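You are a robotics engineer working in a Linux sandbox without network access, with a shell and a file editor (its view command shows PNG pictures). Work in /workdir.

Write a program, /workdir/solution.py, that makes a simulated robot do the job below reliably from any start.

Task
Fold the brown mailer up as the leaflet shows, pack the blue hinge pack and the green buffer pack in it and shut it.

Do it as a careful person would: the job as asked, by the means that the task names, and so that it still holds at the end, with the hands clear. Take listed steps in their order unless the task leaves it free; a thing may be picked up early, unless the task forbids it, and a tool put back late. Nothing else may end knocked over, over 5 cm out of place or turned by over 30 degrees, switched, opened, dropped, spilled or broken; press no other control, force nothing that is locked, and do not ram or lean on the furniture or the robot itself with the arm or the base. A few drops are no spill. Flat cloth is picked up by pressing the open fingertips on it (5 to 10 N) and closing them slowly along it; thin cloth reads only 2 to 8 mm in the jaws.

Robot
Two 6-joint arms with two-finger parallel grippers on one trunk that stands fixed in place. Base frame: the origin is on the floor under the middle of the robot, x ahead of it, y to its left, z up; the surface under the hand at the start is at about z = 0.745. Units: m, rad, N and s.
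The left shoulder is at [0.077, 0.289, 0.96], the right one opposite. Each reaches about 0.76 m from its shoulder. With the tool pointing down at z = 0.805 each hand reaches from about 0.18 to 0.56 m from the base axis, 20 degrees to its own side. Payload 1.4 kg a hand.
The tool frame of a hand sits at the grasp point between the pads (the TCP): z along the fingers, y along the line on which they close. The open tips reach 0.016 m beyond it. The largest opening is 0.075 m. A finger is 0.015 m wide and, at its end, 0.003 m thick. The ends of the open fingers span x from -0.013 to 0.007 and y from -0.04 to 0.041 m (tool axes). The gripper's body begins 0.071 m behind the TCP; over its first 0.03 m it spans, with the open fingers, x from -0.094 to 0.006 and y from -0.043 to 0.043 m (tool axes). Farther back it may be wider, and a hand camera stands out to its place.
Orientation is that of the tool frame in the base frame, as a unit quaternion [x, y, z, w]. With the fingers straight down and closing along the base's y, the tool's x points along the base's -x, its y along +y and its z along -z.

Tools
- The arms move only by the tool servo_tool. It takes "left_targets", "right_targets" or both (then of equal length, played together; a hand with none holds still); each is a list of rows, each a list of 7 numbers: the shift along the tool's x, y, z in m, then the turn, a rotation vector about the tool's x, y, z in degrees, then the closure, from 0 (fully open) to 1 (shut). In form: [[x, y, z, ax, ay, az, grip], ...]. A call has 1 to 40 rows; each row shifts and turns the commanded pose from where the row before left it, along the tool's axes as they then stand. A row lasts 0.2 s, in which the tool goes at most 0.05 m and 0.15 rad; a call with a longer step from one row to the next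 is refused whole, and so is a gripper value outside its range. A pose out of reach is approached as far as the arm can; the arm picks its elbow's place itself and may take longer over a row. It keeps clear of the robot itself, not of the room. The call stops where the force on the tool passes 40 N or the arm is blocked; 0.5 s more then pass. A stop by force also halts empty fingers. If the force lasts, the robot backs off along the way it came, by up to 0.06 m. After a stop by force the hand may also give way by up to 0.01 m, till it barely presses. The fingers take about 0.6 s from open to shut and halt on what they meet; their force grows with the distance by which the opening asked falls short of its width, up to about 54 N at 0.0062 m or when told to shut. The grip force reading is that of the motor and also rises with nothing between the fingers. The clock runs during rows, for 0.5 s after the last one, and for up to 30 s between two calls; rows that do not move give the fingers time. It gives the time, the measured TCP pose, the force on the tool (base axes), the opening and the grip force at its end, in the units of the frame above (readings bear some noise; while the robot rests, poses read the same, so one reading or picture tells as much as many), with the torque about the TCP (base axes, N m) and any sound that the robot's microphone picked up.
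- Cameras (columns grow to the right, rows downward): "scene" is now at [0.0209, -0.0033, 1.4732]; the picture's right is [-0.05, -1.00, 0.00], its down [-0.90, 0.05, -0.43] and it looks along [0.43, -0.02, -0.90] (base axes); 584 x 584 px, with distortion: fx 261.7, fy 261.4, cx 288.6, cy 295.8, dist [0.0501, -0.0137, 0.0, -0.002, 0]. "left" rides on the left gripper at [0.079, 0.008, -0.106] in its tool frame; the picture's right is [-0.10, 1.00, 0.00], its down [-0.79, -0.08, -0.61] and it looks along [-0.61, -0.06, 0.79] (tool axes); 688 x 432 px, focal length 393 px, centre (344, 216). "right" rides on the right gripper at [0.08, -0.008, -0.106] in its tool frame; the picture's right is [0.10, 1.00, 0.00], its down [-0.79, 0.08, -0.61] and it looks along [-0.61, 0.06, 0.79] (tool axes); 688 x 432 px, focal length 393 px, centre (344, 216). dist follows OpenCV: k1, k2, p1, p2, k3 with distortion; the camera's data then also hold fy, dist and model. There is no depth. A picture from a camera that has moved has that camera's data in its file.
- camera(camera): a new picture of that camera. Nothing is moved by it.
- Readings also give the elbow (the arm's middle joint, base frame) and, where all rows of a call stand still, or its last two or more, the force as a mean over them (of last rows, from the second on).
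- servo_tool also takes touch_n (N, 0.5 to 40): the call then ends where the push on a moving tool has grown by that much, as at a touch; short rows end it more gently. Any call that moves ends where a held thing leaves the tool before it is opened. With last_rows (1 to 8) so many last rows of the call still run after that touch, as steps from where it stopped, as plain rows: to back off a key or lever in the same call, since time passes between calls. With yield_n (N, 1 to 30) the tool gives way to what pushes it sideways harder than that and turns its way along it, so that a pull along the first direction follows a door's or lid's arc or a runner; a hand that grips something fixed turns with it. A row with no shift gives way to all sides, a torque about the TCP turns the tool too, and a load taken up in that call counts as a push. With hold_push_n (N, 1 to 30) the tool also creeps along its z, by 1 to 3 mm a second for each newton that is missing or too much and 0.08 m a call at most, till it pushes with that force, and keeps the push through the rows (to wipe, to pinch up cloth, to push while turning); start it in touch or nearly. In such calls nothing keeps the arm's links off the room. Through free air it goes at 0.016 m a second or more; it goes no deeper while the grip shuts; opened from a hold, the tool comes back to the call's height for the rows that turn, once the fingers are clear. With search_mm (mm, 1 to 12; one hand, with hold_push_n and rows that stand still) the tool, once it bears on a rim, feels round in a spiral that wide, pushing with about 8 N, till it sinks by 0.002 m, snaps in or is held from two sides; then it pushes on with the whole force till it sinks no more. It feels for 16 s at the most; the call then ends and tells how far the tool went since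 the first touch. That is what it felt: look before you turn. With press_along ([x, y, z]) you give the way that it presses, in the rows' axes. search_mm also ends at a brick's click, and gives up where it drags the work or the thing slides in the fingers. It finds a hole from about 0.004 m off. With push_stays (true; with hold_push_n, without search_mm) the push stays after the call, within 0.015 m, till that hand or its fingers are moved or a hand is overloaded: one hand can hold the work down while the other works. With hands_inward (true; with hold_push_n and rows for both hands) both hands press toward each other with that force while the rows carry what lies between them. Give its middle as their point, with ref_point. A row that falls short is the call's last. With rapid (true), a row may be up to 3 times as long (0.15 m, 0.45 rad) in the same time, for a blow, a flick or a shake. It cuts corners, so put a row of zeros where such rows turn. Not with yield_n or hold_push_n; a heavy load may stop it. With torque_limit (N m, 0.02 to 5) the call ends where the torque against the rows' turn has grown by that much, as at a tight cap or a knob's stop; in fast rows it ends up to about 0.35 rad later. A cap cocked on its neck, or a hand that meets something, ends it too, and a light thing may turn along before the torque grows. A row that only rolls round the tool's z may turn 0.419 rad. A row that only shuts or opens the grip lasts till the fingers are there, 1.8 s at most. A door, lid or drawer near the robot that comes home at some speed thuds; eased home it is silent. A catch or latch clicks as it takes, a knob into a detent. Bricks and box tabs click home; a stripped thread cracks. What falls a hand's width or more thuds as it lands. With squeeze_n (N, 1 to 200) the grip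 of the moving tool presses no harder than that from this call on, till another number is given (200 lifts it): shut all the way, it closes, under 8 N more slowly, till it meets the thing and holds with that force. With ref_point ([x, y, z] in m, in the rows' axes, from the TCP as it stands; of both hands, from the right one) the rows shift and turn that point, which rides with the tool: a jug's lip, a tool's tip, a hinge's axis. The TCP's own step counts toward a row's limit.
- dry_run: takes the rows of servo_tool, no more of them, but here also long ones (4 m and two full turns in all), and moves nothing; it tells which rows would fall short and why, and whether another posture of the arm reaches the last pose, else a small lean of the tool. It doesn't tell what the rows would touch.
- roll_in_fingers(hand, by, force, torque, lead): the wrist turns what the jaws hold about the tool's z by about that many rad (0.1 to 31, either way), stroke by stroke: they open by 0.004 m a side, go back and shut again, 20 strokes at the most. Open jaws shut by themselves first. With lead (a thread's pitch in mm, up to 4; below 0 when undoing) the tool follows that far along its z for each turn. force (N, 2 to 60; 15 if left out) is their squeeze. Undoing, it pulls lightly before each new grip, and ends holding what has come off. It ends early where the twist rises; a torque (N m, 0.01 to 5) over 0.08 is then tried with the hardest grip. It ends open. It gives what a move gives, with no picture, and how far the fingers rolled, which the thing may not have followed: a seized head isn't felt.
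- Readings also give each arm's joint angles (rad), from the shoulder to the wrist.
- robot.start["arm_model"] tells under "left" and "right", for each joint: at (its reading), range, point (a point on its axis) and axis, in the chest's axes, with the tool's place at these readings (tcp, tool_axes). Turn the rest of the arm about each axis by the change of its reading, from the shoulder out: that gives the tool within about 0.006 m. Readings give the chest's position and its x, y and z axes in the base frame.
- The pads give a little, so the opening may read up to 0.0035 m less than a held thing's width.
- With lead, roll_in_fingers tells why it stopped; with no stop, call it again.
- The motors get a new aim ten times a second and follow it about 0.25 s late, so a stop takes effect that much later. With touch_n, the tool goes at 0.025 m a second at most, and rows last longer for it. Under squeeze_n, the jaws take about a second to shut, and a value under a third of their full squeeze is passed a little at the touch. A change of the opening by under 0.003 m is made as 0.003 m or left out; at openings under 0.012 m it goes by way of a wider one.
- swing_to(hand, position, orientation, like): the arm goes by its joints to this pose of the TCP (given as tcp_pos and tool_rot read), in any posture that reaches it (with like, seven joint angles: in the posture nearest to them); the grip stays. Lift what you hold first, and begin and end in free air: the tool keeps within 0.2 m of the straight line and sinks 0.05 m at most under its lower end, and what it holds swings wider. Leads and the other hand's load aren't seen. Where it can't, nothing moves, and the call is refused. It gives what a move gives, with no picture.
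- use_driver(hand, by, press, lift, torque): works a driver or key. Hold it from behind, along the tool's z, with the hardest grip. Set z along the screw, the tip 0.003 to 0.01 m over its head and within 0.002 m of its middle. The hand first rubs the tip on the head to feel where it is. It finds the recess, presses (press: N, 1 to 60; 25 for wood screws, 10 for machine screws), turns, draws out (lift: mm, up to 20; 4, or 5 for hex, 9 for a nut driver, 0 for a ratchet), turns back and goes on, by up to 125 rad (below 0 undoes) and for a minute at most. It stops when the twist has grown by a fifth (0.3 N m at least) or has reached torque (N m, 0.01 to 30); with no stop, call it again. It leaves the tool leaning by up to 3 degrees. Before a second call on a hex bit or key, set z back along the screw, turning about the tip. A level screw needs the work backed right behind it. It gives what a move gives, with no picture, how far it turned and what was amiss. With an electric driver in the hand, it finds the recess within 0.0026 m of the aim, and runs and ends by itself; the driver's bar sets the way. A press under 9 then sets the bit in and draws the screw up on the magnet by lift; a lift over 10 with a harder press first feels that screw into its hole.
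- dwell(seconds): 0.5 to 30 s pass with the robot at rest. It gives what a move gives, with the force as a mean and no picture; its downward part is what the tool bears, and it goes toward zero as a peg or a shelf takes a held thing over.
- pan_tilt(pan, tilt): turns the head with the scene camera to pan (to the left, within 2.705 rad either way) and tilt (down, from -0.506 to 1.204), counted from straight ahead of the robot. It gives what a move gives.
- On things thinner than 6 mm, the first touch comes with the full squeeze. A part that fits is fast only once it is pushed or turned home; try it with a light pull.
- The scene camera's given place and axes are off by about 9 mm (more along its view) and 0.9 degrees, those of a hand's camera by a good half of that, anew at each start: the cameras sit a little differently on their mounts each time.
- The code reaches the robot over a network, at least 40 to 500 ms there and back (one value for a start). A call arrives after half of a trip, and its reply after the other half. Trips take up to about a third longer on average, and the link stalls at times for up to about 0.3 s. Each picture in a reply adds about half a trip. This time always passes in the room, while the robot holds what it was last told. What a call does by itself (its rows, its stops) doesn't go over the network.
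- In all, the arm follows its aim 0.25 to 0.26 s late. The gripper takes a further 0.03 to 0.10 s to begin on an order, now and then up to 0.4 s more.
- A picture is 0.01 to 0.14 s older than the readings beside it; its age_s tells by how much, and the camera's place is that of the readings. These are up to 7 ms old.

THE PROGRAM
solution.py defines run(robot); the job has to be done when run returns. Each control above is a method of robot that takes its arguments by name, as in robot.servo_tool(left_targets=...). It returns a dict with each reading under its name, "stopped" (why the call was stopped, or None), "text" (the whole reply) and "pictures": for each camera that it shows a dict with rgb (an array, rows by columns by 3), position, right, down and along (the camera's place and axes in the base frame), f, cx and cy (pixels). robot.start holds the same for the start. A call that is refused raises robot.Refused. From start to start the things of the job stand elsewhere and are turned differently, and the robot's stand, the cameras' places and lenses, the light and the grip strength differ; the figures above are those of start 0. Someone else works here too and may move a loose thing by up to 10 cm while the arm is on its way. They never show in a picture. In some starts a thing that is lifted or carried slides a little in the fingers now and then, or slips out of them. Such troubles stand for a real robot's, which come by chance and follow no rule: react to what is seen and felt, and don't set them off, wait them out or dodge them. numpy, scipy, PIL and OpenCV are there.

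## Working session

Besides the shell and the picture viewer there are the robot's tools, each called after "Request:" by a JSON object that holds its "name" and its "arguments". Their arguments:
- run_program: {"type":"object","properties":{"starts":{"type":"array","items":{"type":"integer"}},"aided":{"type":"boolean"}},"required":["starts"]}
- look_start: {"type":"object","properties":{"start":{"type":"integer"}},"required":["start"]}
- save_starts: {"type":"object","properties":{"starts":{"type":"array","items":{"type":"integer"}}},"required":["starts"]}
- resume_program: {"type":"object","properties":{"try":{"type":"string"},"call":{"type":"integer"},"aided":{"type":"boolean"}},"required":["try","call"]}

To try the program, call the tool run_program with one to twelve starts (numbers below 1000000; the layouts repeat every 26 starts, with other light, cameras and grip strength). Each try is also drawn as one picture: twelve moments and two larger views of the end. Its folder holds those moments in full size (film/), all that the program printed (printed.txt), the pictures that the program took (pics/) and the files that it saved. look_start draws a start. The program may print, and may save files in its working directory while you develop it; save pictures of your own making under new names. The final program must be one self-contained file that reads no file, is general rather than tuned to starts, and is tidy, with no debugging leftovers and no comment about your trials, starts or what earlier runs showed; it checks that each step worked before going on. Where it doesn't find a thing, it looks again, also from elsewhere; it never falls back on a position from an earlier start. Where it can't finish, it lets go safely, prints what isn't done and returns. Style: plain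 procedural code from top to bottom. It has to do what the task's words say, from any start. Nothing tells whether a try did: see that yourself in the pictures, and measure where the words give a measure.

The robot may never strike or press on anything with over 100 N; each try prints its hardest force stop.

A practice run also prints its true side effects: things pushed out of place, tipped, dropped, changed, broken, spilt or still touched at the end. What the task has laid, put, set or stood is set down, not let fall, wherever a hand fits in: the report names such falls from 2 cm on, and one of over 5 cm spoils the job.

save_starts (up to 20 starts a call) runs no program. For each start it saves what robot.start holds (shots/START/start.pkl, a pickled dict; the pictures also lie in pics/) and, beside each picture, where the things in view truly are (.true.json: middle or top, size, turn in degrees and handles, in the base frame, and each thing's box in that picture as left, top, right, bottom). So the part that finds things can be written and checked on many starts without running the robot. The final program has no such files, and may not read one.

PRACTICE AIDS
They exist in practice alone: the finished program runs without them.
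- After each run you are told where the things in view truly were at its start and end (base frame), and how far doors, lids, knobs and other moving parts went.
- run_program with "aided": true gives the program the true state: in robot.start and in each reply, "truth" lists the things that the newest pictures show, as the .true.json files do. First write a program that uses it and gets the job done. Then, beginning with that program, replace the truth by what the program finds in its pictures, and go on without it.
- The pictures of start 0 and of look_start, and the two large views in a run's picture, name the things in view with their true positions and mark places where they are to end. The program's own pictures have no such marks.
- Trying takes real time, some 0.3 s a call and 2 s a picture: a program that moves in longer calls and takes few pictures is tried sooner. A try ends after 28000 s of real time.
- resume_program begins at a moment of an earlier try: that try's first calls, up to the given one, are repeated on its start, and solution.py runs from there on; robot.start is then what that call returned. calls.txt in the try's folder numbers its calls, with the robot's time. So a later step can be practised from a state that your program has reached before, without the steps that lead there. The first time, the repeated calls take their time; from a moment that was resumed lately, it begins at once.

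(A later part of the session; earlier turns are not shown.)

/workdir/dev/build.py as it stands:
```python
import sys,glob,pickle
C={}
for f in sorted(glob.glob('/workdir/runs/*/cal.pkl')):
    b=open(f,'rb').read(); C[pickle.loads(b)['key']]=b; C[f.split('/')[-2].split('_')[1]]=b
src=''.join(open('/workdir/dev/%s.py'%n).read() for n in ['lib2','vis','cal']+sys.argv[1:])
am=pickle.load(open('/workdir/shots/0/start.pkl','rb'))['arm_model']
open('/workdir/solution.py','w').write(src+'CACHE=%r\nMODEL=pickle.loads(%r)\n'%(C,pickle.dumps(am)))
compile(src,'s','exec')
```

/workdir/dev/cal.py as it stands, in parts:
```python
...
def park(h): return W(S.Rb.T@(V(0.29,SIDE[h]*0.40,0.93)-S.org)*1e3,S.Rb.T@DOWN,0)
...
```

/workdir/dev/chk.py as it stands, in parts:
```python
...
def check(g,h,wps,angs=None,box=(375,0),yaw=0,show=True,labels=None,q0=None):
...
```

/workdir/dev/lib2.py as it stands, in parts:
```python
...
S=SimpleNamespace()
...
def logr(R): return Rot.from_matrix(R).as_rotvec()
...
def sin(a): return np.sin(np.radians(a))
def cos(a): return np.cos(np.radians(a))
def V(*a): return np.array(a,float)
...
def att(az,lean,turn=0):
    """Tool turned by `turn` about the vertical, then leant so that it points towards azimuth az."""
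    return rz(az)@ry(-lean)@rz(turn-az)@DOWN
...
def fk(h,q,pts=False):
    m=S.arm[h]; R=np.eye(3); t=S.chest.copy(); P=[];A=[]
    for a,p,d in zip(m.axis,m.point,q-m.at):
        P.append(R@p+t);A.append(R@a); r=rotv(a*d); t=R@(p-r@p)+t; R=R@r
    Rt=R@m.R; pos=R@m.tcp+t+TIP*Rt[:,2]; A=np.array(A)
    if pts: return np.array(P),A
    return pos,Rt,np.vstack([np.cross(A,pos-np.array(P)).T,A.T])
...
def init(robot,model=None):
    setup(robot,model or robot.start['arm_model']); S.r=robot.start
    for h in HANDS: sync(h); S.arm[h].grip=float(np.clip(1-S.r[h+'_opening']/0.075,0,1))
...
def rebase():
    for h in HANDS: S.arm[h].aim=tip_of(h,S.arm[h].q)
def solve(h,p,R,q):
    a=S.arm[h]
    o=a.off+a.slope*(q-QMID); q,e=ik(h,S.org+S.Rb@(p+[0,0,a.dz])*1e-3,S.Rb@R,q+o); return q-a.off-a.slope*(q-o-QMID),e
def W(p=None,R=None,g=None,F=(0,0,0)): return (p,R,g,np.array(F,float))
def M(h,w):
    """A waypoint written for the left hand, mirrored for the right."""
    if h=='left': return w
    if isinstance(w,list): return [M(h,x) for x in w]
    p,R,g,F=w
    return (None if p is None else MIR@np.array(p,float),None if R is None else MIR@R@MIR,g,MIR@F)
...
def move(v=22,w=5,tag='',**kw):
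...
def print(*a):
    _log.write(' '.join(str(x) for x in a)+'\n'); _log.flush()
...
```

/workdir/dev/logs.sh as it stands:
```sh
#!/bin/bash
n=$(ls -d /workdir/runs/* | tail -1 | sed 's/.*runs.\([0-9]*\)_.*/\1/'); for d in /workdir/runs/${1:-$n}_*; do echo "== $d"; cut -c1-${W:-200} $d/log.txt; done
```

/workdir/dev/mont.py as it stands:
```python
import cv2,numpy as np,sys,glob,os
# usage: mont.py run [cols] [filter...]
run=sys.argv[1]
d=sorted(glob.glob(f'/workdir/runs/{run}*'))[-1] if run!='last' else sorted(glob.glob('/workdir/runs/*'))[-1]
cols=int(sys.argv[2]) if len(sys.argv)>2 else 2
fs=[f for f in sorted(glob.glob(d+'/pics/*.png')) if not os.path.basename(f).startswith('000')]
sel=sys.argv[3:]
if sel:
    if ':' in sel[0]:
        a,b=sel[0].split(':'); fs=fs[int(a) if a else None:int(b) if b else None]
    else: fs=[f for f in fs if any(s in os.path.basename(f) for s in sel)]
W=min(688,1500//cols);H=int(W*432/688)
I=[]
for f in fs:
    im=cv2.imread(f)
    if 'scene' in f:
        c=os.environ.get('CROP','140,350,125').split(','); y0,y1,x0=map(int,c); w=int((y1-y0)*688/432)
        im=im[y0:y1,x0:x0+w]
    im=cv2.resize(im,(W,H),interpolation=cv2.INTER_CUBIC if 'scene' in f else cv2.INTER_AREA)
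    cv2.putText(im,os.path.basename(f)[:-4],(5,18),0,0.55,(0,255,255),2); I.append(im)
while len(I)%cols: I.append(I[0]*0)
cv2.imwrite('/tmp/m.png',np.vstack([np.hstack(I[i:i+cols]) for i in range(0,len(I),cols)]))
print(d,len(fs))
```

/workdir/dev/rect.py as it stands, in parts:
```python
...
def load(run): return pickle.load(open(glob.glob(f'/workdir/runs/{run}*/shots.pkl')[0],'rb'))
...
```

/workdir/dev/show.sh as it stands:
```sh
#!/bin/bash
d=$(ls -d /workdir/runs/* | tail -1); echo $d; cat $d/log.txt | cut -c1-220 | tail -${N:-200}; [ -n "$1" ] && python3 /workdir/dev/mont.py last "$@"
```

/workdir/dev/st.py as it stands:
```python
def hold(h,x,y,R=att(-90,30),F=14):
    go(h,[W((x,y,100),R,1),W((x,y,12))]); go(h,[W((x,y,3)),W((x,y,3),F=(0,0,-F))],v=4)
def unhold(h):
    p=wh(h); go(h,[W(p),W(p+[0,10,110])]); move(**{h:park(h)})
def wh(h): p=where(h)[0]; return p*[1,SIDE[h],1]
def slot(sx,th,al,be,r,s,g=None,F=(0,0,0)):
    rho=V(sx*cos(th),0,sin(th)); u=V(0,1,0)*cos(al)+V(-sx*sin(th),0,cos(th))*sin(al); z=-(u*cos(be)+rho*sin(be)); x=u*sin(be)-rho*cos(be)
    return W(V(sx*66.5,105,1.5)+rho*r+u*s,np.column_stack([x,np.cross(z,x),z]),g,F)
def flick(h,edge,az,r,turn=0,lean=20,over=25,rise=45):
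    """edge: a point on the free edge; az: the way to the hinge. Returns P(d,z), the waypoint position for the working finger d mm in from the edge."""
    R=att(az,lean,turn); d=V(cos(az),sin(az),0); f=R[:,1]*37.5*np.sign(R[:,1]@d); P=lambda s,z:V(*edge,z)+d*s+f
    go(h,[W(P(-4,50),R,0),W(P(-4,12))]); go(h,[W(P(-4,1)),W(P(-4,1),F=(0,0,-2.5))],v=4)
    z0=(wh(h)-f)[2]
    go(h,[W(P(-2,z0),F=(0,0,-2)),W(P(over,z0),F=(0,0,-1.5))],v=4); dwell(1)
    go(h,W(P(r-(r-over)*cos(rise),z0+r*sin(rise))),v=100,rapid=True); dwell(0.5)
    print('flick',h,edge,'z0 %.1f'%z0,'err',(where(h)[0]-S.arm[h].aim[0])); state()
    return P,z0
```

```bash
cd /workdir; CROP=100,380,70 dev/show.sh 3
```

```text
/workdir/runs/022_start2
flick left (100, 165) z0 -0.3 err [ 1.2 20.9 -3.2]
     >> box [0. 0. 0.] yaw 0.0 tilt 0 lbe=39
#11 ear up t=24 l at [101.2  90.7  70. ] err [ 1.2 15.3  5.9] 3.0 F [0.9, 3.6, 4.8] op 75.1
     >> box [0. 0. 0.] yaw 0.0 tilt 0 lbe=68
#13 ear free t=27 l at [100.7 144.1  93. ] err [ 0.7 -0.7  0.2] 0.3 F [2.4, -0.9, -0.6] op 75.1
     >> box [0. 0. 0.] yaw 0.0 tilt 0 lbe=35
#14 in t=30 l at [106.9 132.5  18.7] err [-1.6  1.1 -1. ] 0.7 F [-0.3, -0.8, 1.5] op 28.1
     >> box [0. 0. 0.] yaw 0.0 tilt 0 lbe=35
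#16 slot t=31 l at [107.1 131.4  19.6] err [-1.4  0.  -0.1] 0.5 F [-0.2, -0.6, 0.3] op 5.9
     >> box [0. 0. 0.] yaw 0.0 tilt 0 lbe=35
#17 (20, 38, 10, 42, 33) t=34 l at [ 99.7 133.4  32.4] err [ 0.7  2.4 -2.6] 1.7 F [-0.4, 0.0, -0.5] op 6.7
     >> box [2. 1. 0.] yaw -2.0 tilt 0 B=5 lbe=43
  STOP stopped in row 2 (left hand): the held thing left the tool; the commanded pose is now the measured one
#18 (45, 30, 22, 42, 38) t=35 l at [ 98.6 133.6  33.7] err [0. 0. 0.] 0.0 F [-0.1, 0.2, 0.4] op 6.7
     >> box [2. 2. 1.] yaw -4.0 tilt 0 B=7 lbe=41
  STOP stopped in row 5 (left hand): the held thing left the tool; the commanded pose is now the measured one
#19 (70, 15, 28, 44, 43) t=37 l at [ 89.9 138.6  39.6] err [0. 0. 0.] 0.0 F [-0.1, -0.4, 1.0] op 7.0
     >> box [-13.8  16.2   1. ] yaw -11.0 tilt 1 B=18 F=1 Lid=-2 lbe=40
#20 (90, 0, 30, 45, 45) t=40 l at [ 62.9 149.2  63.2] err [-3.6 -0.8 16.7] 11.6 F [8.7, -0.5, -1.9] op 13.3
     >> box [-26.5  38.4  12. ] yaw -17.0 tilt 5 B=50 F=1 Lid=-42 lbe=41 rO=4 rT=2
#23 pinch t=42 l at [ 60.7 154.   55. ] err [-5.8  4.   8.5] 9.2 F [5.5, -0.9, -1.6] op 12.6
     >> box [-29.4  47.4   7. ] yaw -20.0 tilt 3 B=53 F?=1 Lid=-39 lbe=46 rO=3
#24 -15 t=43 l at [ 72.6 154.9  53. ] err [-5.5  6.4  6.5] 11.0 F [1.6, 0.5, -1.8] op 12.9
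     >> box [-26.3  50.4   7. ] yaw -25.0 tilt 4 B=55 F?=1 Lid=-39 lbe=41 rO=4
  IK short -30 left 0 [ 89.  144.   46.5] [0.4 7.7] [   8.7   67.    52.1   86.6   37.5 -120.4]
#25 -30 t=44 l at [ 88.  146.3  54.3] err [-1.   2.3  7.8] 17.1 F [5.9, 3.0, -0.6] op 12.2
     >> box [-20.3  52.3   7. ] yaw -31.0 tilt 3 B=55 F?=1 Lid=-38 lbe=44 rO=3
#26 -5 t=46 l at [ 62.9 152.2  42.1] err [-7.5  2.4 -4.4] 5.8 F [6.6, -0.8, -3.3] op 10.7
     >> box [-29.3  51.4   2. ] yaw -27.0 tilt 1 B=62 F?=1 Lid=-45 lbe=52
     >> box [-37.5  35.5  16. ] yaw -26.0 tilt 6 B=84 Lid=-29 lbe=24 rbe?=-2
#30 105 t=54 l at [ 49.  140.4  58.1] err [-9.6 -9.4 12.1] 5.8 F [2.1, 1.7, 1.1] op 2.2
     >> box [-51.7  22.7  23. ] yaw -26.0 tilt 8 B=99 Lid=-28 lO=-2 lbe=24 rI=2 rbe?=-2
#31 120 t=55 l at [ 28.8 135.6  51.7] err [-18.6 -14.2   9.2] 6.4 F [0.7, 0.9, 1.7] op 2.2
     >> box [-57.   -0.2  21. ] yaw -16.0 tilt 8 B=116 Lid=-27 lO=-6 lbe=14 rI=2 rbe?=-2
#32 135 t=57 l at [ 31.1 147.6  29.8] err [-6.4 -2.2 -6.3] 1.4 F [-0.4, 0.2, 0.7] op 2.2
     >> box [ -2.3 -19.    7. ] yaw 9.0 tilt 4 B=131 F=3 Lid=-26 lO=-1 lbe=-10 rI=1 rbe?=-2
     >> box [ -2.3 -19.    6. ] yaw 9.0 tilt 4 B=131 F=3 Lid=-26 lO=-1 lbe=-10 rI=1 rbe?=-2
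#35 back t=81 l at [ 78.7 147.   48.9] err [ 0.5 -2.8  3.8] 1.9 F [-3.2, -1.5, 0.4] op 1.9
     >> box [ 17.8 -15.2  16. ] yaw 5.0 tilt 6 B=82 F=1 Lid=-26 lbe=-9 rI=2 rbe?=-2 rfe=1
#36 out t=83 l at [ 78.3 209.   80.2] err [-2.1 -1.  -0.1] 1.7 F [-3.4, -1.3, 0.6] op 18.9
     >> box [ 18.7 -22.3   0. ] yaw 3.0 tilt 0 B=69 F?=1 Lid=-26 lI=1 lT=1 lbe=7 rI=1 rT=1 rbe?=-2 rfe=1
     >> box [ 18.7 -22.3   0. ] yaw 3.0 tilt 0 B?=69 F=1 Lid?=-26 lI=1 lT=1 lbe=7 rI=1 rT=1 rfe=1
flick right (-134, 60) z0 40.3 err [18.3  9.4 49.1]
     >> box [0. 0. 0.] yaw 0.0 tilt 0 B=67 F=1 Lid=-26 lI=1 lT=1 lbe=6 rI?=1 rT?=1 rfe=1
flick right (-134, 60) z0 39.6 err [18.   9.5 49.3]
     >> box [0. 0. 0.] yaw 0.0 tilt 0 B=67 F=1 Lid=-26 lI=1 lT=1 lbe=6 rI?=1 rT?=1 rfe=1
flick right (-134, 60) z0 39.6 err [18.6  9.4 49. ]
     >> box [0. 0. 0.] yaw 0.0 tilt 0 B=66 F=1 Lid=-26 lI=1 lT=1 lbe=6 rI?=1 rT?=1 rfe=1
flick right (-134, 60) z0 39.2 err [19.5  8.1 48.4]
     >> box [0. 0. 0.] yaw 0.0 tilt 0 B=66 F=1 Lid=-26 lI=1 lT=1 lbe=6 rI?=1 rT?=1 rfe=1
/workdir/runs/022_start2 8
```

View /tmp/m.png

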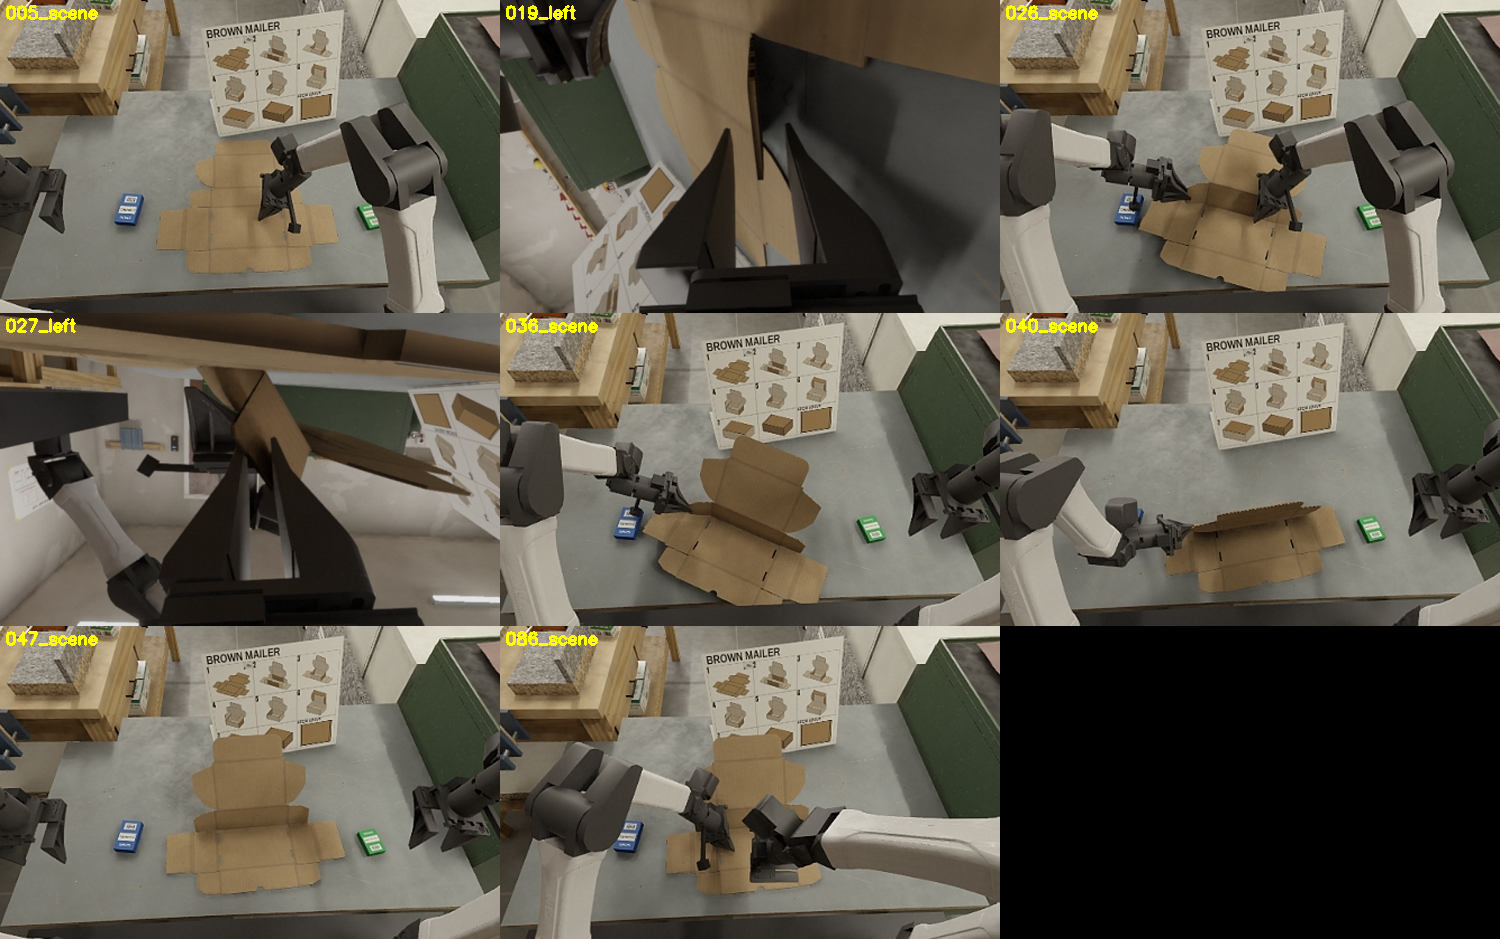

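```bash
cd /workdir; python3 - <<'EOF'
import pickle,numpy as np
np.set_printoptions(precision=1,suppress=True,linewidth=200)
D=pickle.load(open('runs/022_start2/shots.pkl','rb'))
for i,H in enumerate(D['hist'][:50]): print(i,H['tag'],H['hand']['right'][0][0],H['hand']['left'][0][0])
for s in D['shots']: print(s['cam'],s['read']['time_s'],s['read']['right_ft_force'],s['read']['left_ft_force'])
EOF
head -30 runs/022_start2/calls.txt | cut -c1-200; python3 dev/viz.py last 17 19 20 44
```

```text
0 cal [ -82.1 -125.1  231.7] [-112.7  101.6  217.3]
1  [ -98.6 -378.3  184.1] [-86.9 423.5 184.5]
2  [ 17.9 -30.5  11.7] [-87.1 424.  184.5]
3  [ 18.3 -32.2   2.1] [-86.6 424.2 184.9]
4 shot [ 18.3 -32.2   2.1] [-86.6 424.2 184.9]
5  [ 18.2 -32.    2.3] [101.9 134.1  26.9]
6  [ 18.2 -32.    2.3] [ 99.3 134.8  12.6]
7  [ 18.2 -32.    2.3] [ 99.8 128.3  10.4]
8 dwell [ 18.2 -32.    2.3] [100.2 128.2  11.3]
9  [ 17.7 -32.1   2.3] [101.1 116.2  50.1]
10 dwell [ 17.7 -32.1   2.3] [101.2 115.4  51.7]
11 ear up [ 17.6 -31.8   2.5] [101.2  90.7  70. ]
12 dwell [ 17.6 -31.8   2.5] [101.2  90.6  70.5]
13 ear free [ 17.6 -31.8   2.5] [100.7 144.1  93. ]
14 in [ 18.3 -31.6   2.9] [106.9 132.5  18.7]
15 shot [ 18.3 -31.6   2.9] [106.9 132.5  18.7]
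16 slot [ 18.3 -31.6   2.9] [107.1 131.4  19.6]
17 (20, 38, 10, 42, 33) [ 18.9 -31.4   2.4] [ 99.7 133.4  32.4]
18 (45, 30, 22, 42, 38) [ 18.2 -28.    7. ] [ 98.6 133.6  33.7]
19 (70, 15, 28, 44, 43) [ 16.  -26.8   7.2] [ 89.9 138.6  39.6]
20 (90, 0, 30, 45, 45) [ -0.5 -17.5  31.1] [ 62.9 149.2  63.2]
21 shot [ -0.5 -17.5  31.1] [ 62.9 149.2  63.2]
22 shot [ -0.5 -17.5  31.1] [ 62.9 149.2  63.2]
23 pinch [11.2 -9.1 37.7] [ 60.7 154.   55. ]
24 -15 [18.7 -7.8 43.2] [ 72.6 154.9  53. ]
25 -30 [24.9 -7.7 45.8] [ 88.  146.3  54.3]
26 -5 [19.3  1.  46.9] [ 62.9 152.2  42.1]
27  [ 33.5 -13.6 215.9] [ 66.4 148.9  52.8]
28  [ -93.8 -377.4  175.1] [ 65.9 148.7  52.7]
29 shot [ -93.8 -377.4  175.1] [ 65.9 148.7  52.7]
30 105 [ -93.4 -377.6  175. ] [ 49.  140.4  58.1]
31 120 [ -93.4 -377.6  175. ] [ 28.8 135.6  51.7]
32 135 [ -93.4 -377.6  175. ] [ 31.1 147.6  29.8]
33 shot [ -93.4 -377.6  175. ] [ 31.1 147.6  29.8]
34 dwell [ -93.6 -378.1  175. ] [ 30.2 147.3  29.2]
35 back [ -93.6 -378.1  175. ] [ 78.7 147.   48.9]
36 out [ -93.6 -378.1  175. ] [ 78.3 209.   80.2]
37  [ -93.6 -378.1  175. ] [-97.  418.  185.4]
38 shot [ -93.6 -378.1  175. ] [-97.  418.  185.4]
39  [-130.5 -349.7  175.2] [-10.2  58.    8. ]
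40  [-130.5 -349.7  175.2] [-10.7  60.8   1. ]
41  [-85.1 -36.7  69.4] [-11.4  60.7   0.5]
42  [-92.2 -36.1  53.1] [-11.4  60.7   0.5]
43  [-60.3 -42.9  94. ] [-10.9  60.1   1.1]
44 dwell [-60.3 -42.9  94. ] [-10.9  60.1   1.1]
45  [-47.8 -50.6 140.7] [-10.9  60.1   1.1]
46 dwell [-47.8 -50.6 140.7] [-10.9  60.1   1.1]
47  [-91.6 -47.1 129.4] [-11.1  59.8   1.3]
48  [-84.8 -39.   69.1] [-11.1  59.8   1.3]
49  [-90.5 -37.8  52.4] [-11.1  59.8   1.3]
scene 10.7 [-1.6, -1.8, 16.1] [0.1, -1.6, 0.3]
left 30.2 [-1.1, -0.4, 15.9] [-0.3, -0.8, 1.5]
scene 40.5 [-6.0, 0.2, 12.0] [8.7, -0.5, -1.9]
left 40.5 [-6.0, 0.2, 12.0] [8.7, -0.5, -1.9]
scene 52.5 [-0.9, 0.4, -0.3] [2.6, 1.7, 0.4]
scene 56.8 [0.4, 0.9, -0.1] [-0.4, 0.2, 0.7]
scene 87.2 [-0.1, 0.0, -0.6] [-0.3, -1.4, -1.6]
scene 145.5 [0.9, -0.3, -1.1] [-1.2, 1.6, 17.3]
1 3.7 s servo_tool
2 8.7 s servo_tool
3 10.7 s servo_tool
4 10.8 s camera
5 15.3 s servo_tool
6 16.7 s servo_tool
7 18.9 s servo_tool
8 20.5 s dwell
9 21.4 s servo_tool
10 22.5 s dwell
11 23.8 s servo_tool
12 25.4 s dwell
13 27.4 s servo_tool
14 30.2 s servo_tool
15 30.3 s camera
16 31.3 s servo_tool
17 33.5 s servo_tool
18 34.8 s servo_tool
19 36.8 s servo_tool
20 40.5 s servo_tool
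21 40.6 s camera
22 40.7 s camera
23 41.6 s servo_tool
24 42.8 s servo_tool
25 44.0 s servo_tool
26 45.6 s servo_tool
27 48.3 s servo_tool
28 52.5 s servo_tool
29 52.6 s camera
30 54.0 s servo_tool
```

View /tmp/m.png

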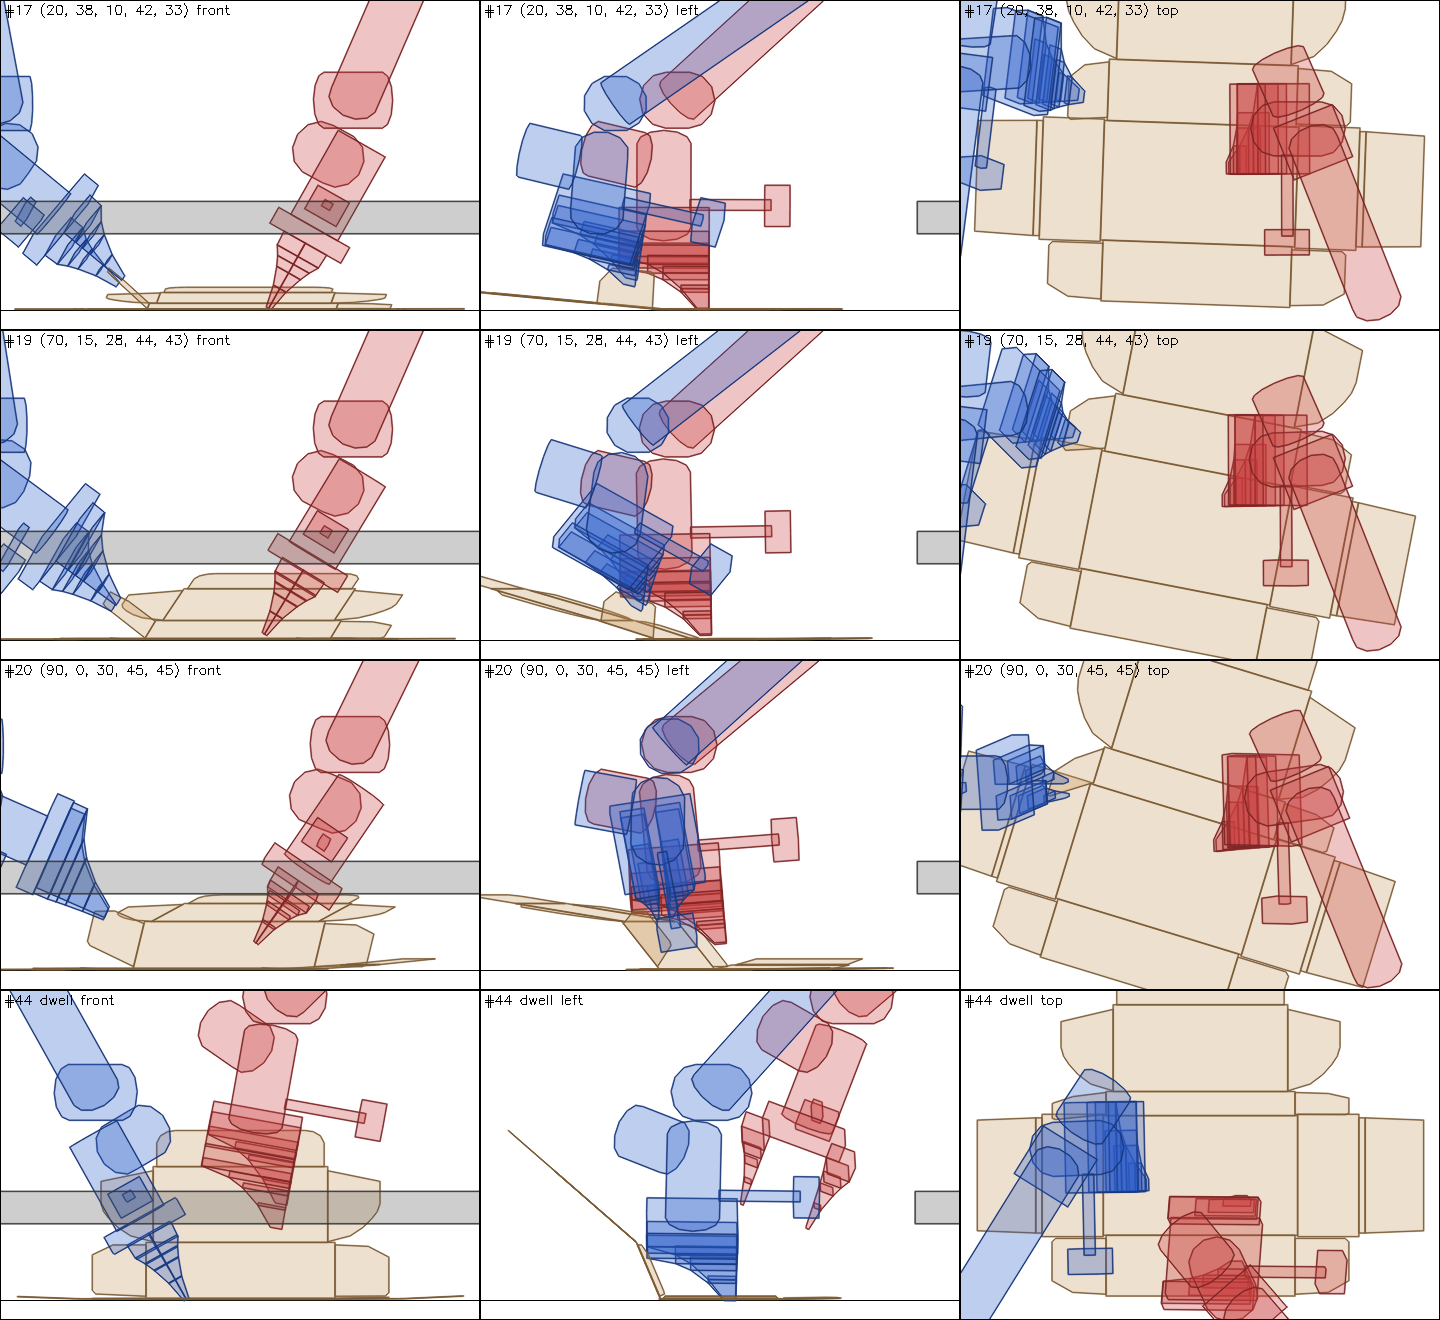

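```bash
cd /workdir; cat > /tmp/t2.py <<'EOF'
import sys; sys.path.insert(0,'/workdir/dev')
from chk import *
g=off.lib('lib2','vis','cal','st'); globals().update({k:g[k] for k in 'V W sin cos att rz rx ry slot'.split()})
for be in (10,15,20,25,30):
  print('beta',be)
  for bx in (292,310,325,345,375):
    print(bx,[check(g,'left',[slot(1,0,35,be,45+60*sin(be),40+60*cos(be),.6),slot(1,0,35,be,45,38,.6),slot(1,20,35,be,45,38,1)],box=(bx,by),show=False)[:3] for by in (-125,-75,-25,25)])
for be in (20,25):
  T=[(0,35,0),(20,33,0),(45,25,5),(70,15,12),(90,5,15),(110,0,15),(130,-5,15)]
  wps=[slot(1,t[0],t[1],be,45,38,1) for t in T]; wps=[W(w[0]+[0,0,t[2]],*w[1:3]) for w,t in zip(wps,T)]
  check(g,'left',wps,box=(325,-25)); check(g,'left',[slot(1,t[0],t[1],be,45,38,.96) for t in T],[dict(B=t[0],lbe=t[1]) for t in T],box=(380,25))
EOF
python3 /tmp/t2.py; python3 - <<'EOF'
import cv2,numpy as np,glob,json
I=[]
for n in (1,5,6,7,12,13):
    im=cv2.imread(f'/workdir/shots/{n}/pics/000_scene.png')[130:420,60:530]; cv2.putText(im,str(n),(5,20),0,.7,(0,255,255),2); I.append(im)
cv2.imwrite('/tmp/m.png',np.vstack([np.hstack(I[:3]),np.hstack(I[3:])]))
EOF
```

```text
beta 10
292 [array([ 0.,  0., 24.]), array([ 0.,  0., 24.]), array([ 0.,  0., 24.]), array([ 0.,  0., 24.])]
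310 [array([ 0.,  0., 24.]), array([ 0.,  0., 24.]), array([ 0.,  0., 24.]), array([ 0.,  0., 24.])]
325 [array([ 0.,  0., 24.]), array([ 0.,  0., 24.]), array([ 0.,  0., 24.]), array([ 0.,  0., 24.])]
345 [array([ 0.,  0., 24.]), array([ 0.,  0., 24.]), array([ 0.,  0., 24.]), array([ 0.,  0., 24.])]
375 [array([ 0.,  0., 24.]), array([ 0.,  0., 24.]), array([ 0.,  1., 24.]), array([ 0.,  4., 24.])]
beta 15
292 [array([ 0.,  0., 18.]), array([ 0.,  0., 18.]), array([ 0.,  0., 18.]), array([ 0.,  0., 18.])]
310 [array([ 0.,  0., 18.]), array([ 0.,  0., 18.]), array([ 0.,  0., 18.]), array([ 0.,  1., 18.])]
325 [array([ 0.,  0., 18.]), array([ 0.,  0., 18.]), array([ 0.,  0., 18.]), array([ 0.,  2., 18.])]
345 [array([ 0.,  0., 18.]), array([ 0.,  0., 18.]), array([ 0.,  2., 18.]), array([ 0.,  5., 18.])]
375 [array([ 0.,  4., 18.]), array([ 0.,  4., 18.]), array([ 1.,  6., 18.]), array([ 1.,  9., 18.])]
beta 20
292 [array([ 0.,  0., 13.]), array([ 0.,  0., 13.]), array([ 0.,  0., 13.]), array([ 0.,  3., 13.])]
310 [array([ 0.,  0., 13.]), array([ 0.,  0., 13.]), array([ 0.,  2., 13.]), array([ 0.,  6., 13.])]
325 [array([ 0.,  0., 13.]), array([ 0.,  2., 13.]), array([ 0.,  4., 13.]), array([ 1.,  8., 13.])]
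345 [array([14., 12., 13.]), array([ 0.,  5., 13.]), array([ 1.,  7., 13.]), array([ 1., 10., 13.])]
375 [array([ 5.,  9., 13.]), array([ 3., 10., 13.]), array([ 1., 12., 13.]), array([ 1., 14., 13.])]
beta 25
292 [array([0., 1., 7.]), array([0., 3., 7.]), array([0., 5., 7.]), array([1., 8., 7.])]
310 [array([0., 4., 7.]), array([0., 5., 7.]), array([1., 8., 7.]), array([ 1., 11.,  7.])]
325 [array([0., 6., 7.]), array([1., 7., 7.]), array([ 1., 10.,  7.]), array([ 1., 13.,  7.])]
345 [array([ 2., 10.,  7.]), array([ 1., 10.,  7.]), array([ 1., 13.,  7.]), array([ 1., 15.,  7.])]
375 [array([ 8., 14.,  7.]), array([ 5., 16.,  7.]), array([ 2., 17.,  7.]), array([ 2., 20.,  7.])]
beta 30
292 [array([0., 6., 1.]), array([1., 8., 1.]), array([ 1., 10.,  1.]), array([ 1., 13.,  1.])]
310 [array([1., 9., 1.]), array([ 1., 11.,  1.]), array([ 1., 13.,  1.]), array([ 1., 16.,  1.])]
325 [array([ 1., 12.,  1.]), array([ 1., 13.,  1.]), array([ 1., 15.,  1.]), array([ 1., 18.,  1.])]
345 [array([ 6., 16.,  1.]), array([ 1., 16.,  1.]), array([ 1., 18.,  1.]), array([ 2., 21.,  1.])]
375 [array([10., 20.,  1.]), array([ 5., 22.,  1.]), array([ 2., 23.,  1.]), array([ 2., 25.,  1.])]
0 [112. 136.  23.] err 0 0 q [  7.  78.  46.  80.  36. -16.] z fing 19 body 13 plate 166 
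1 [102. 137.  36.] err 0 0 q [  7.  55.  83.  46.  37. -16.] z fing 33 body 50 plate 187 
2 [ 87. 139.  50.] err 0 0 q [  7.  39. 110.  16.  33. -24.] z fing 44 body 44 plate 160 
3 [ 73. 142.  59.] err 0 0 q [  6.  31. 127.  -4.  27. -40.] z fing 53 body 18 plate 164 
4 [ 63. 143.  62.] err 0 0 q [  5.  29. 132.  -6.  22. -63.] z fing 56 body 11 plate 150 
5 [ 51. 143.  59.] err 0 0 q [  5.  27. 143. -22.  22. -77.] z fing 52 body 4 plate 108 
6 [ 40. 143.  53.] err 0 0 q [  6.  29. 152. -40.  24. -91.] z fing 47 body 10 plate 70 
0 [112. 136.  23.] err 1 9 q [  0.  86.  26.  86.  38. -15.] z fing 18 body 13 plate 179 {'lbe': '-0tip'}
1 [102. 137.  36.] err 0 0 q [  1.  70.  53.  70.  38. -26.] z fing 32 body 50 plate 159 {'lbe': '-0tip'}
2 [ 87. 139.  45.] err 0 0 q [ -1.  50.  88.  38.  32. -38.] z fing 38 body 39 plate 210 {'lbe': '-0tip'}
3 [ 73. 142.  47.] err 0 0 q [ -3.  43. 106.  22.  24. -58.] z fing 41 body 6 plate 179 {'lbe': '-0tip'}
4 [ 63. 143.  46.] err 0 0 q [ -4.  42. 110.  25.  20. -86.] z fing 41 body -4 plate 178 {'lbe': '-0tip'}
5 [ 51. 143.  44.] err 0 0 q [  -4.   38.  121.   12.   19. -102.] z fing 37 body -11 plate 182 {'lbe': '-0tip'}
6 [ 40. 143.  38.] err 0 0 q [  -4.   37.  132.   -4.   19. -116.] z fing 31 body -5 plate 151 {'lbe': '-0tip'}
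0 [112. 136.  23.] err 0 3 q [  8.  82.  38.  86.  37. -17.] z fing 14 body 7 plate 170 
1 [102. 137.  36.] err 0 0 q [  8.  60.  73.  58.  38. -21.] z fing 33 body 51 plate 198 
2 [ 87. 139.  50.] err 0 0 q [  8.  41. 104.  27.  35. -29.] z fing 45 body 54 plate 169 
3 [ 73. 142.  59.] err 0 0 q [  7.  30. 123.   6.  31. -44.] z fing 53 body 30 plate 169 
4 [ 63. 143.  62.] err 0 0 q [  7.  27. 131.  -1.  27. -64.] z fing 56 body 24 plate 153 
5 [ 51. 143.  59.] err 0 0 q [  7.  24. 144. -20.  28. -75.] z fing 53 body 16 plate 102 
6 [ 40. 143.  53.] err 0 0 q [  9.  26. 155. -44.  31. -87.] z fing 47 body 19 plate 63 
0 [112. 136.  23.] err 1 14 q [  1.  86.  26.  86.  39. -15.] z fing 12 body 7 plate 180 {'lbe': '-0tip', 'lW': '12f4'}
1 [102. 137.  36.] err 0 0 q [  2.  79.  34.  85.  40. -31.] z fing 32 body 51 plate 175 {'lbe': '-0tip', 'lW': '11f4'}
2 [ 87. 139.  45.] err 0 0 q [  0.  53.  81.  48.  35. -42.] z fing 39 body 49 plate 224 {'lbe': '-0tip', 'lW': '9f4'}
3 [ 73. 142.  47.] err 0 0 q [ -1.  43. 102.  28.  29. -60.] z fing 41 body 18 plate 184 {'lbe': '-0tip', 'lW': '6f4'}
4 [ 63. 143.  46.] err 0 0 q [ -2.  39. 110.  24.  25. -83.] z fing 41 body 9 plate 187 {'lbe': '-0tip', 'lW': '5f3'}
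5 [ 51. 143.  44.] err 0 0 q [ -3.  34. 125.   6.  24. -96.] z fing 37 body 1 plate 180 {'lbe': '-0tip', 'lW': '5f3'}
6 [ 40. 143.  38.] err 0 0 q [  -3.   33.  137.  -15.   24. -107.] z fing 31 body 4 plate 132 {'lbe': '-0tip', 'lW': '5f3'}
```

View /tmp/m.png

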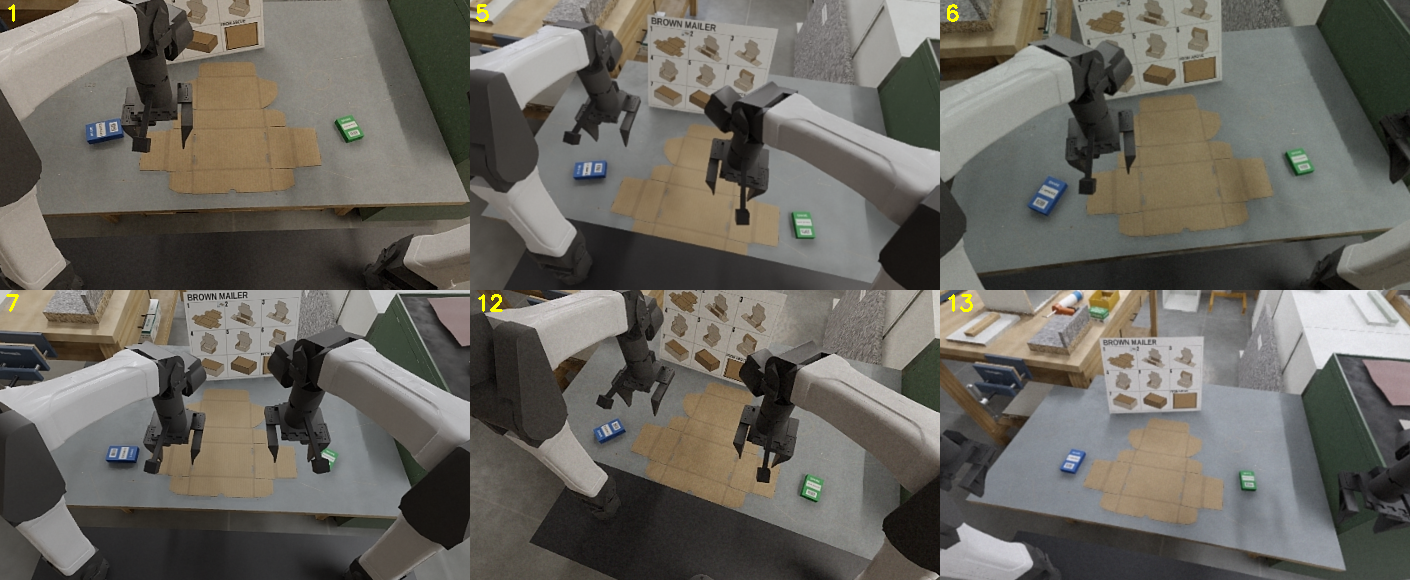

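```bash
cd /workdir; cat >> dev/st.py <<'EOF'
def dry(h,way):
    a=S.arm[h]; q=a.q; cp,cR=a.cmd; rows=[]
    for p,R,g,_ in M(h,way):
        q,e=solve(h,np.array(p,float),R,q); p,R,_=fk(h,q)
        rows.append([float(x) for x in np.r_[cR.T@(p-TIP*R[:,2]-cp+TIP*cR[:,2]),np.degrees(logr(cR.T@R)),g]]); cp,cR=p,R
    r=S.robot.dry_run(**{h+'_targets':rows}); return r['text'].replace('\n',' | '),np.round(e)
EOF
cat > dev/e11.py <<'EOF'
def main(robot):
    init(robot); S.verbose=False; S.org=V(0,0,.745); rebase(); move(left=park('left'),right=park('right'))
    for h in ('right',):
      for lean,turn,g in ((20,-90,0),(10,-90,0),(20,90,0),(30,-90,1),(30,0,1)):
        for y in (0,85):
            for x in (220,240,260,280,300):
                R=att(0,lean,turn); f=R[:,1]*37.5*np.sign(R[0,1])*(1-g)
                t,e=dry(h,[W(V(350,y,120),R,g),W(V(x,y,120)+f,R,g),W(V(x,y,0)+f,R,g)])
                print(h,lean,turn,g,y,x,e,t)
EOF
python3 dev/build.py st e11
```

```text
(no output)
```

Request:
{"name": "run_program", "arguments": {"starts": [2], "aided": true}}

```text
start 2: the program ran to its end; ended at 9 s after 51 calls; force stops 0; side effects: none; picture: runs/023_start2/film.png
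truly, at the start (base frame, m): brown mailer middle [0.375, -0.025, 0.746], turned -90.0 degrees; blue hinge pack middle [0.44, 0.312, 0.755], turned 83.0 degrees; brown mailer inside top [0.379, -0.025, 0.748], turned -90.0 degrees; green buffer pack middle [0.389, -0.379, 0.754], turned -79.0 degrees; brown mailer left front ear middle [0.276, 0.11, 0.746], turned to -0.0 degrees (shut 90.0, open 0.0); brown mailer right front ear middle [0.276, -0.16, 0.746], turned to -0.0 degrees (shut 90.0, open 0.0); brown mailer front wall middle [0.275, -0.025, 0.746], turned to 0.0 degrees (shut 90.0, open 0.0); brown mailer left outer wall middle [0.375, 0.117, 0.746], turned to 0.0 degrees (shut 90.0, open 0.0); brown mailer right outer wall middle [0.375, -0.167, 0.746], turned to 0.0 degrees (shut 90.0, open 0.0); brown mailer right wall top middle [0.375, -0.205, 0.746], turned to 0.0 degrees (shut 90.0, open 0.0); brown mailer left wall top middle [0.375, 0.155, 0.746], turned to 0.0 degrees (shut 90.0, open 0.0); brown mailer right inner wall middle [0.375, -0.242, 0.746], turned to 0.0 degrees (shut 90.0, open 0.0); brown mailer left inner wall middle [0.375, 0.192, 0.746], turned to 0.0 degrees (shut 90.0, open 0.0); brown mailer right back ear middle [0.474, -0.16, 0.746], turned to 0.0 degrees (shut 90.0, open 0.0); brown mailer left back ear middle [0.474, 0.11, 0.746], turned to 0.0 degrees (shut 90.0, open 0.0); brown mailer back wall middle [0.476, -0.025, 0.746], turned to -0.0 degrees (shut 90.0, open 0.0)
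truly, at the end (base frame, m): brown mailer middle [0.375, -0.025, 0.746], turned -90.0 degrees; blue hinge pack middle [0.44, 0.312, 0.755], turned 83.0 degrees; brown mailer inside top [0.379, -0.025, 0.748], turned -90.0 degrees; green buffer pack middle [0.389, -0.379, 0.754], turned -79.0 degrees; brown mailer right inner wall middle [0.375, -0.242, 0.746], turned to 0.0 degrees (shut 90.0, open 0.0); brown mailer right wall top middle [0.375, -0.205, 0.746], turned to 0.0 degrees (shut 90.0, open 0.0); brown mailer left inner wall middle [0.375, 0.192, 0.746], turned to 0.0 degrees (shut 90.0, open 0.0); brown mailer right front ear middle [0.276, -0.16, 0.746], turned to -0.0 degrees (shut 90.0, open 0.0); brown mailer right outer wall middle [0.375, -0.167, 0.746], turned to 0.0 degrees (shut 90.0, open 0.0); brown mailer left wall top middle [0.375, 0.155, 0.746], turned to 0.0 degrees (shut 90.0, open 0.0); brown mailer left front ear middle [0.276, 0.11, 0.746], turned to -0.0 degrees (shut 90.0, open 0.0); brown mailer left outer wall middle [0.375, 0.117, 0.746], turned to 0.0 degrees (shut 90.0, open 0.0); brown mailer right back ear middle [0.474, -0.16, 0.746], turned to 0.0 degrees (shut 90.0, open 0.0); brown mailer left back ear middle [0.474, 0.11, 0.746], turned to 0.0 degrees (shut 90.0, open 0.0); brown mailer front wall middle [0.275, -0.025, 0.746], turned to 0.0 degrees (shut 90.0, open 0.0); brown mailer right lid wing middle [0.576, -0.148, 0.746], turned to 0.0 degrees (shut 90.0, open 0.0)
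truly, parts that move: brown mailer left front ear turns from 90 (shut) to 0 (open) degrees: -0 at the start, -0 to -0 on the way, -0 at the end; brown mailer right front ear turns from 90 (shut) to 0 (open) degrees: -0 at the start, -0 to -0 on the way, -0 at the end; brown mailer front wall turns from 90 (shut) to 0 (open) degrees: 0 at the start, 0 to 0 on the way, 0 at the end; brown mailer left outer wall turns from 90 (shut) to 0 (open) degrees: 0 at the start, 0 to 0 on the way, 0 at the end; brown mailer right outer wall turns from 90 (shut) to 0 (open) degrees: 0 at the start, 0 to 0 on the way, 0 at the end; brown mailer right wall top turns from 90 (shut) to 0 (open) degrees: 0 at the start, 0 to 0 on the way, 0 at the end; brown mailer left wall top turns from 90 (shut) to 0 (open) degrees: 0 at the start, 0 to 0 on the way, 0 at the end; brown mailer right inner wall turns from 90 (shut) to 0 (open) degrees: 0 at the start, 0 to 0 on the way, 0 at the end
```

```bash
cd /workdir; W=330 dev/logs.sh
```

```text
== /workdir/runs/023_start2
right 20 -90 0 0 220 [0. 0.] every row is in reach
right 20 -90 0 0 240 [0. 0.] every row is in reach
right 20 -90 0 0 260 [0. 0.] every row is in reach
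right 20 -90 0 0 280 [0. 0.] every row is in reach
right 20 -90 0 0 300 [0. 0.] every row is in reach
right 20 -90 0 85 220 [0. 0.] every row is in reach
right 20 -90 0 85 240 [0. 0.] every row is in reach
right 20 -90 0 85 260 [0. 0.] every row is in reach
right 20 -90 0 85 280 [0. 0.] every row is in reach
right 20 -90 0 85 300 [0. 0.] every row is in reach
right 10 -90 0 0 220 [0. 0.] every row is in reach
right 10 -90 0 0 240 [0. 0.] every row is in reach
right 10 -90 0 0 260 [0. 0.] every row is in reach
right 10 -90 0 0 280 [0. 0.] every row is in reach
right 10 -90 0 0 300 [0. 0.] every row is in reach
right 10 -90 0 85 220 [0. 0.] every row is in reach
right 10 -90 0 85 240 [0. 0.] every row is in reach
right 10 -90 0 85 260 [0. 0.] every row is in reach
right 10 -90 0 85 280 [0. 0.] every row is in reach
right 10 -90 0 85 300 [0. 0.] every row is in reach
right 20 90 0 0 220 [ 2. 27.] every row is in reach
right 20 90 0 0 240 [ 2. 24.] every row is in reach
right 20 90 0 0 260 [ 2. 22.] every row is in reach
right 20 90 0 0 280 [ 1. 20.] every row is in reach
right 20 90 0 0 300 [ 1. 18.] every row is in reach
right 20 90 0 85 220 [ 2. 17.] every row is in reach
right 20 90 0 85 240 [ 1. 14.] every row is in reach
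right 20 90 0 85 260 [ 1. 12.] every row is in reach
right 20 90 0 85 280 [ 1. 10.] every row is in reach
right 20 90 0 85 300 [1. 8.] every row is in reach
right 30 -90 1 0 220 [0. 0.] right hand would fall short: row 3 (row 3: the arm would meet the robot's body; short by 0.109 m and 0.0 rad; no clear posture reaches the last pose from here)
right 30 -90 1 0 240 [0. 0.] right hand would fall short: row 3 (row 3: the arm would meet the robot's body; short by 0.094 m and 0.0 rad; no clear posture reaches the last pose from here; it does with the tool turned by [0.0, 0.524, 0.0] rad about the base axes)
right 30 -90 1 0 260 [0. 0.] right hand would fall short: row 3 (row 3: the arm would meet the robot's body; short by 0.071 m and 0.0 rad; no clear posture reaches the last pose from here; it does with the tool turned by [-0.157, 0.192, -0.087] rad about the base axes)
right 30 -90 1 0 280 [0. 0.] every row is in reach
right 30 -90 1 0 300 [0. 0.] every row is in reach
right 30 -90 1 85 220 [0. 0.] right hand would fall short: row 3 (row 3: the arm would meet the robot's body; short by 0.109 m and 0.0 rad; no clear posture reaches the last pose from here)
right 30 -90 1 85 240 [0. 0.] right hand would fall short: row 3 (row 3: the arm would meet the robot's body; short by 0.094 m and 0.0 rad; no clear posture reaches the last pose from here; it does with the tool turned by [0.0, 0.524, 0.0] rad about the base axes)
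right 30 -90 1 85 260 [0. 0.] right hand would fall short: row 3 (row 3: the arm would meet the robot's body; short by 0.071 m and 0.0 rad; no clear posture reaches the last pose from here; it does with the tool turned by [-0.157, 0.192, -0.087] rad about the base axes)
right 30 -90 1 85 280 [0. 0.] every row is in reach
right 30 -90 1 85 300 [0. 0.] every row is in reach
right 30 0 1 0 220 [0. 0.] right hand would fall short: row 3 (row 3: the arm would meet the robot's body; short by 0.054 m and 0.0 rad; no clear posture reaches the last pose from here; it does with the tool turned by [0.0, 0.524, 0.0] rad about the base axes)
right 30 0 1 0 240 [0. 0.] right hand would fall short: row 3 (row 3: the arm would meet the robot's body; short by 0.054 m and 0.0 rad; no clear posture reaches the last pose from here; it does with the tool turned by [0.0, 0.524, 0.0] rad about the base axes)
right 30 0 1 0 260 [0. 0.] right hand would fall short: row 3 (row 3: the arm would meet the robot's body; short by 0.054 m and 0.0 rad; no clear posture reaches the last pose from here; it does with the tool turned by [0.0, 0.524, 0.0] rad about the base axes)
right 30 0 1 0 280 [0. 0.] right hand would fall short: row 3 (row 3: the arm would meet the robot's body; short by 0.054 m and 0.0 rad; no clear posture reaches the last pose from here; it does with the tool turned by [0.0, 0.524, 0.0] rad about the base axes)
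right 30 0 1 0 300 [0. 0.] right hand would fall short: row 3 (row 3: the arm would meet the robot's body; short by 0.055 m and 0.0 rad; no clear posture reaches the last pose from here; it does with the tool turned by [-0.314, 0.367, -0.192] rad about the base axes)
right 30 0 1 85 220 [0. 0.] right hand would fall short: row 3 (row 3: the arm would meet the robot's body; short by 0.055 m and 0.0 rad; no clear posture reaches the last pose from here; it does with the tool turned by [0.0, 0.524, 0.0] rad about the base axes)
right 30 0 1 85 240 [0. 0.] right hand would fall short: row 3 (row 3: the arm would meet the robot's body; short by 0.055 m and 0.0 rad; no clear posture reaches the last pose from here; it does with the tool turned by [0.0, 0.524, 0.0] rad about the base axes)
right 30 0 1 85 260 [0. 0.] right hand would fall short: row 3 (row 3: the arm would meet the robot's body; short by 0.055 m and 0.0 rad; no clear posture reaches the last pose from here; it does with the tool turned by [0.0, 0.524, 0.0] rad about the base axes)
right 30 0 1 85 280 [0. 0.] right hand would fall short: row 3 (row 3: the arm would meet the robot's body; short by 0.055 m and 0.0 rad; no clear posture reaches the last pose from here; it does with the tool turned by [0.0, 0.524, 0.0] rad about the base axes)
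right 30 0 1 85 300 [0. 0.] right hand would fall short: row 3 (row 3: the arm would meet the robot's body; short by 0.055 m and 0.0 rad; no clear posture reaches the last pose from here; it does with the tool turned by [-0.314, 0.367, -0.192] rad about the base axes)
```

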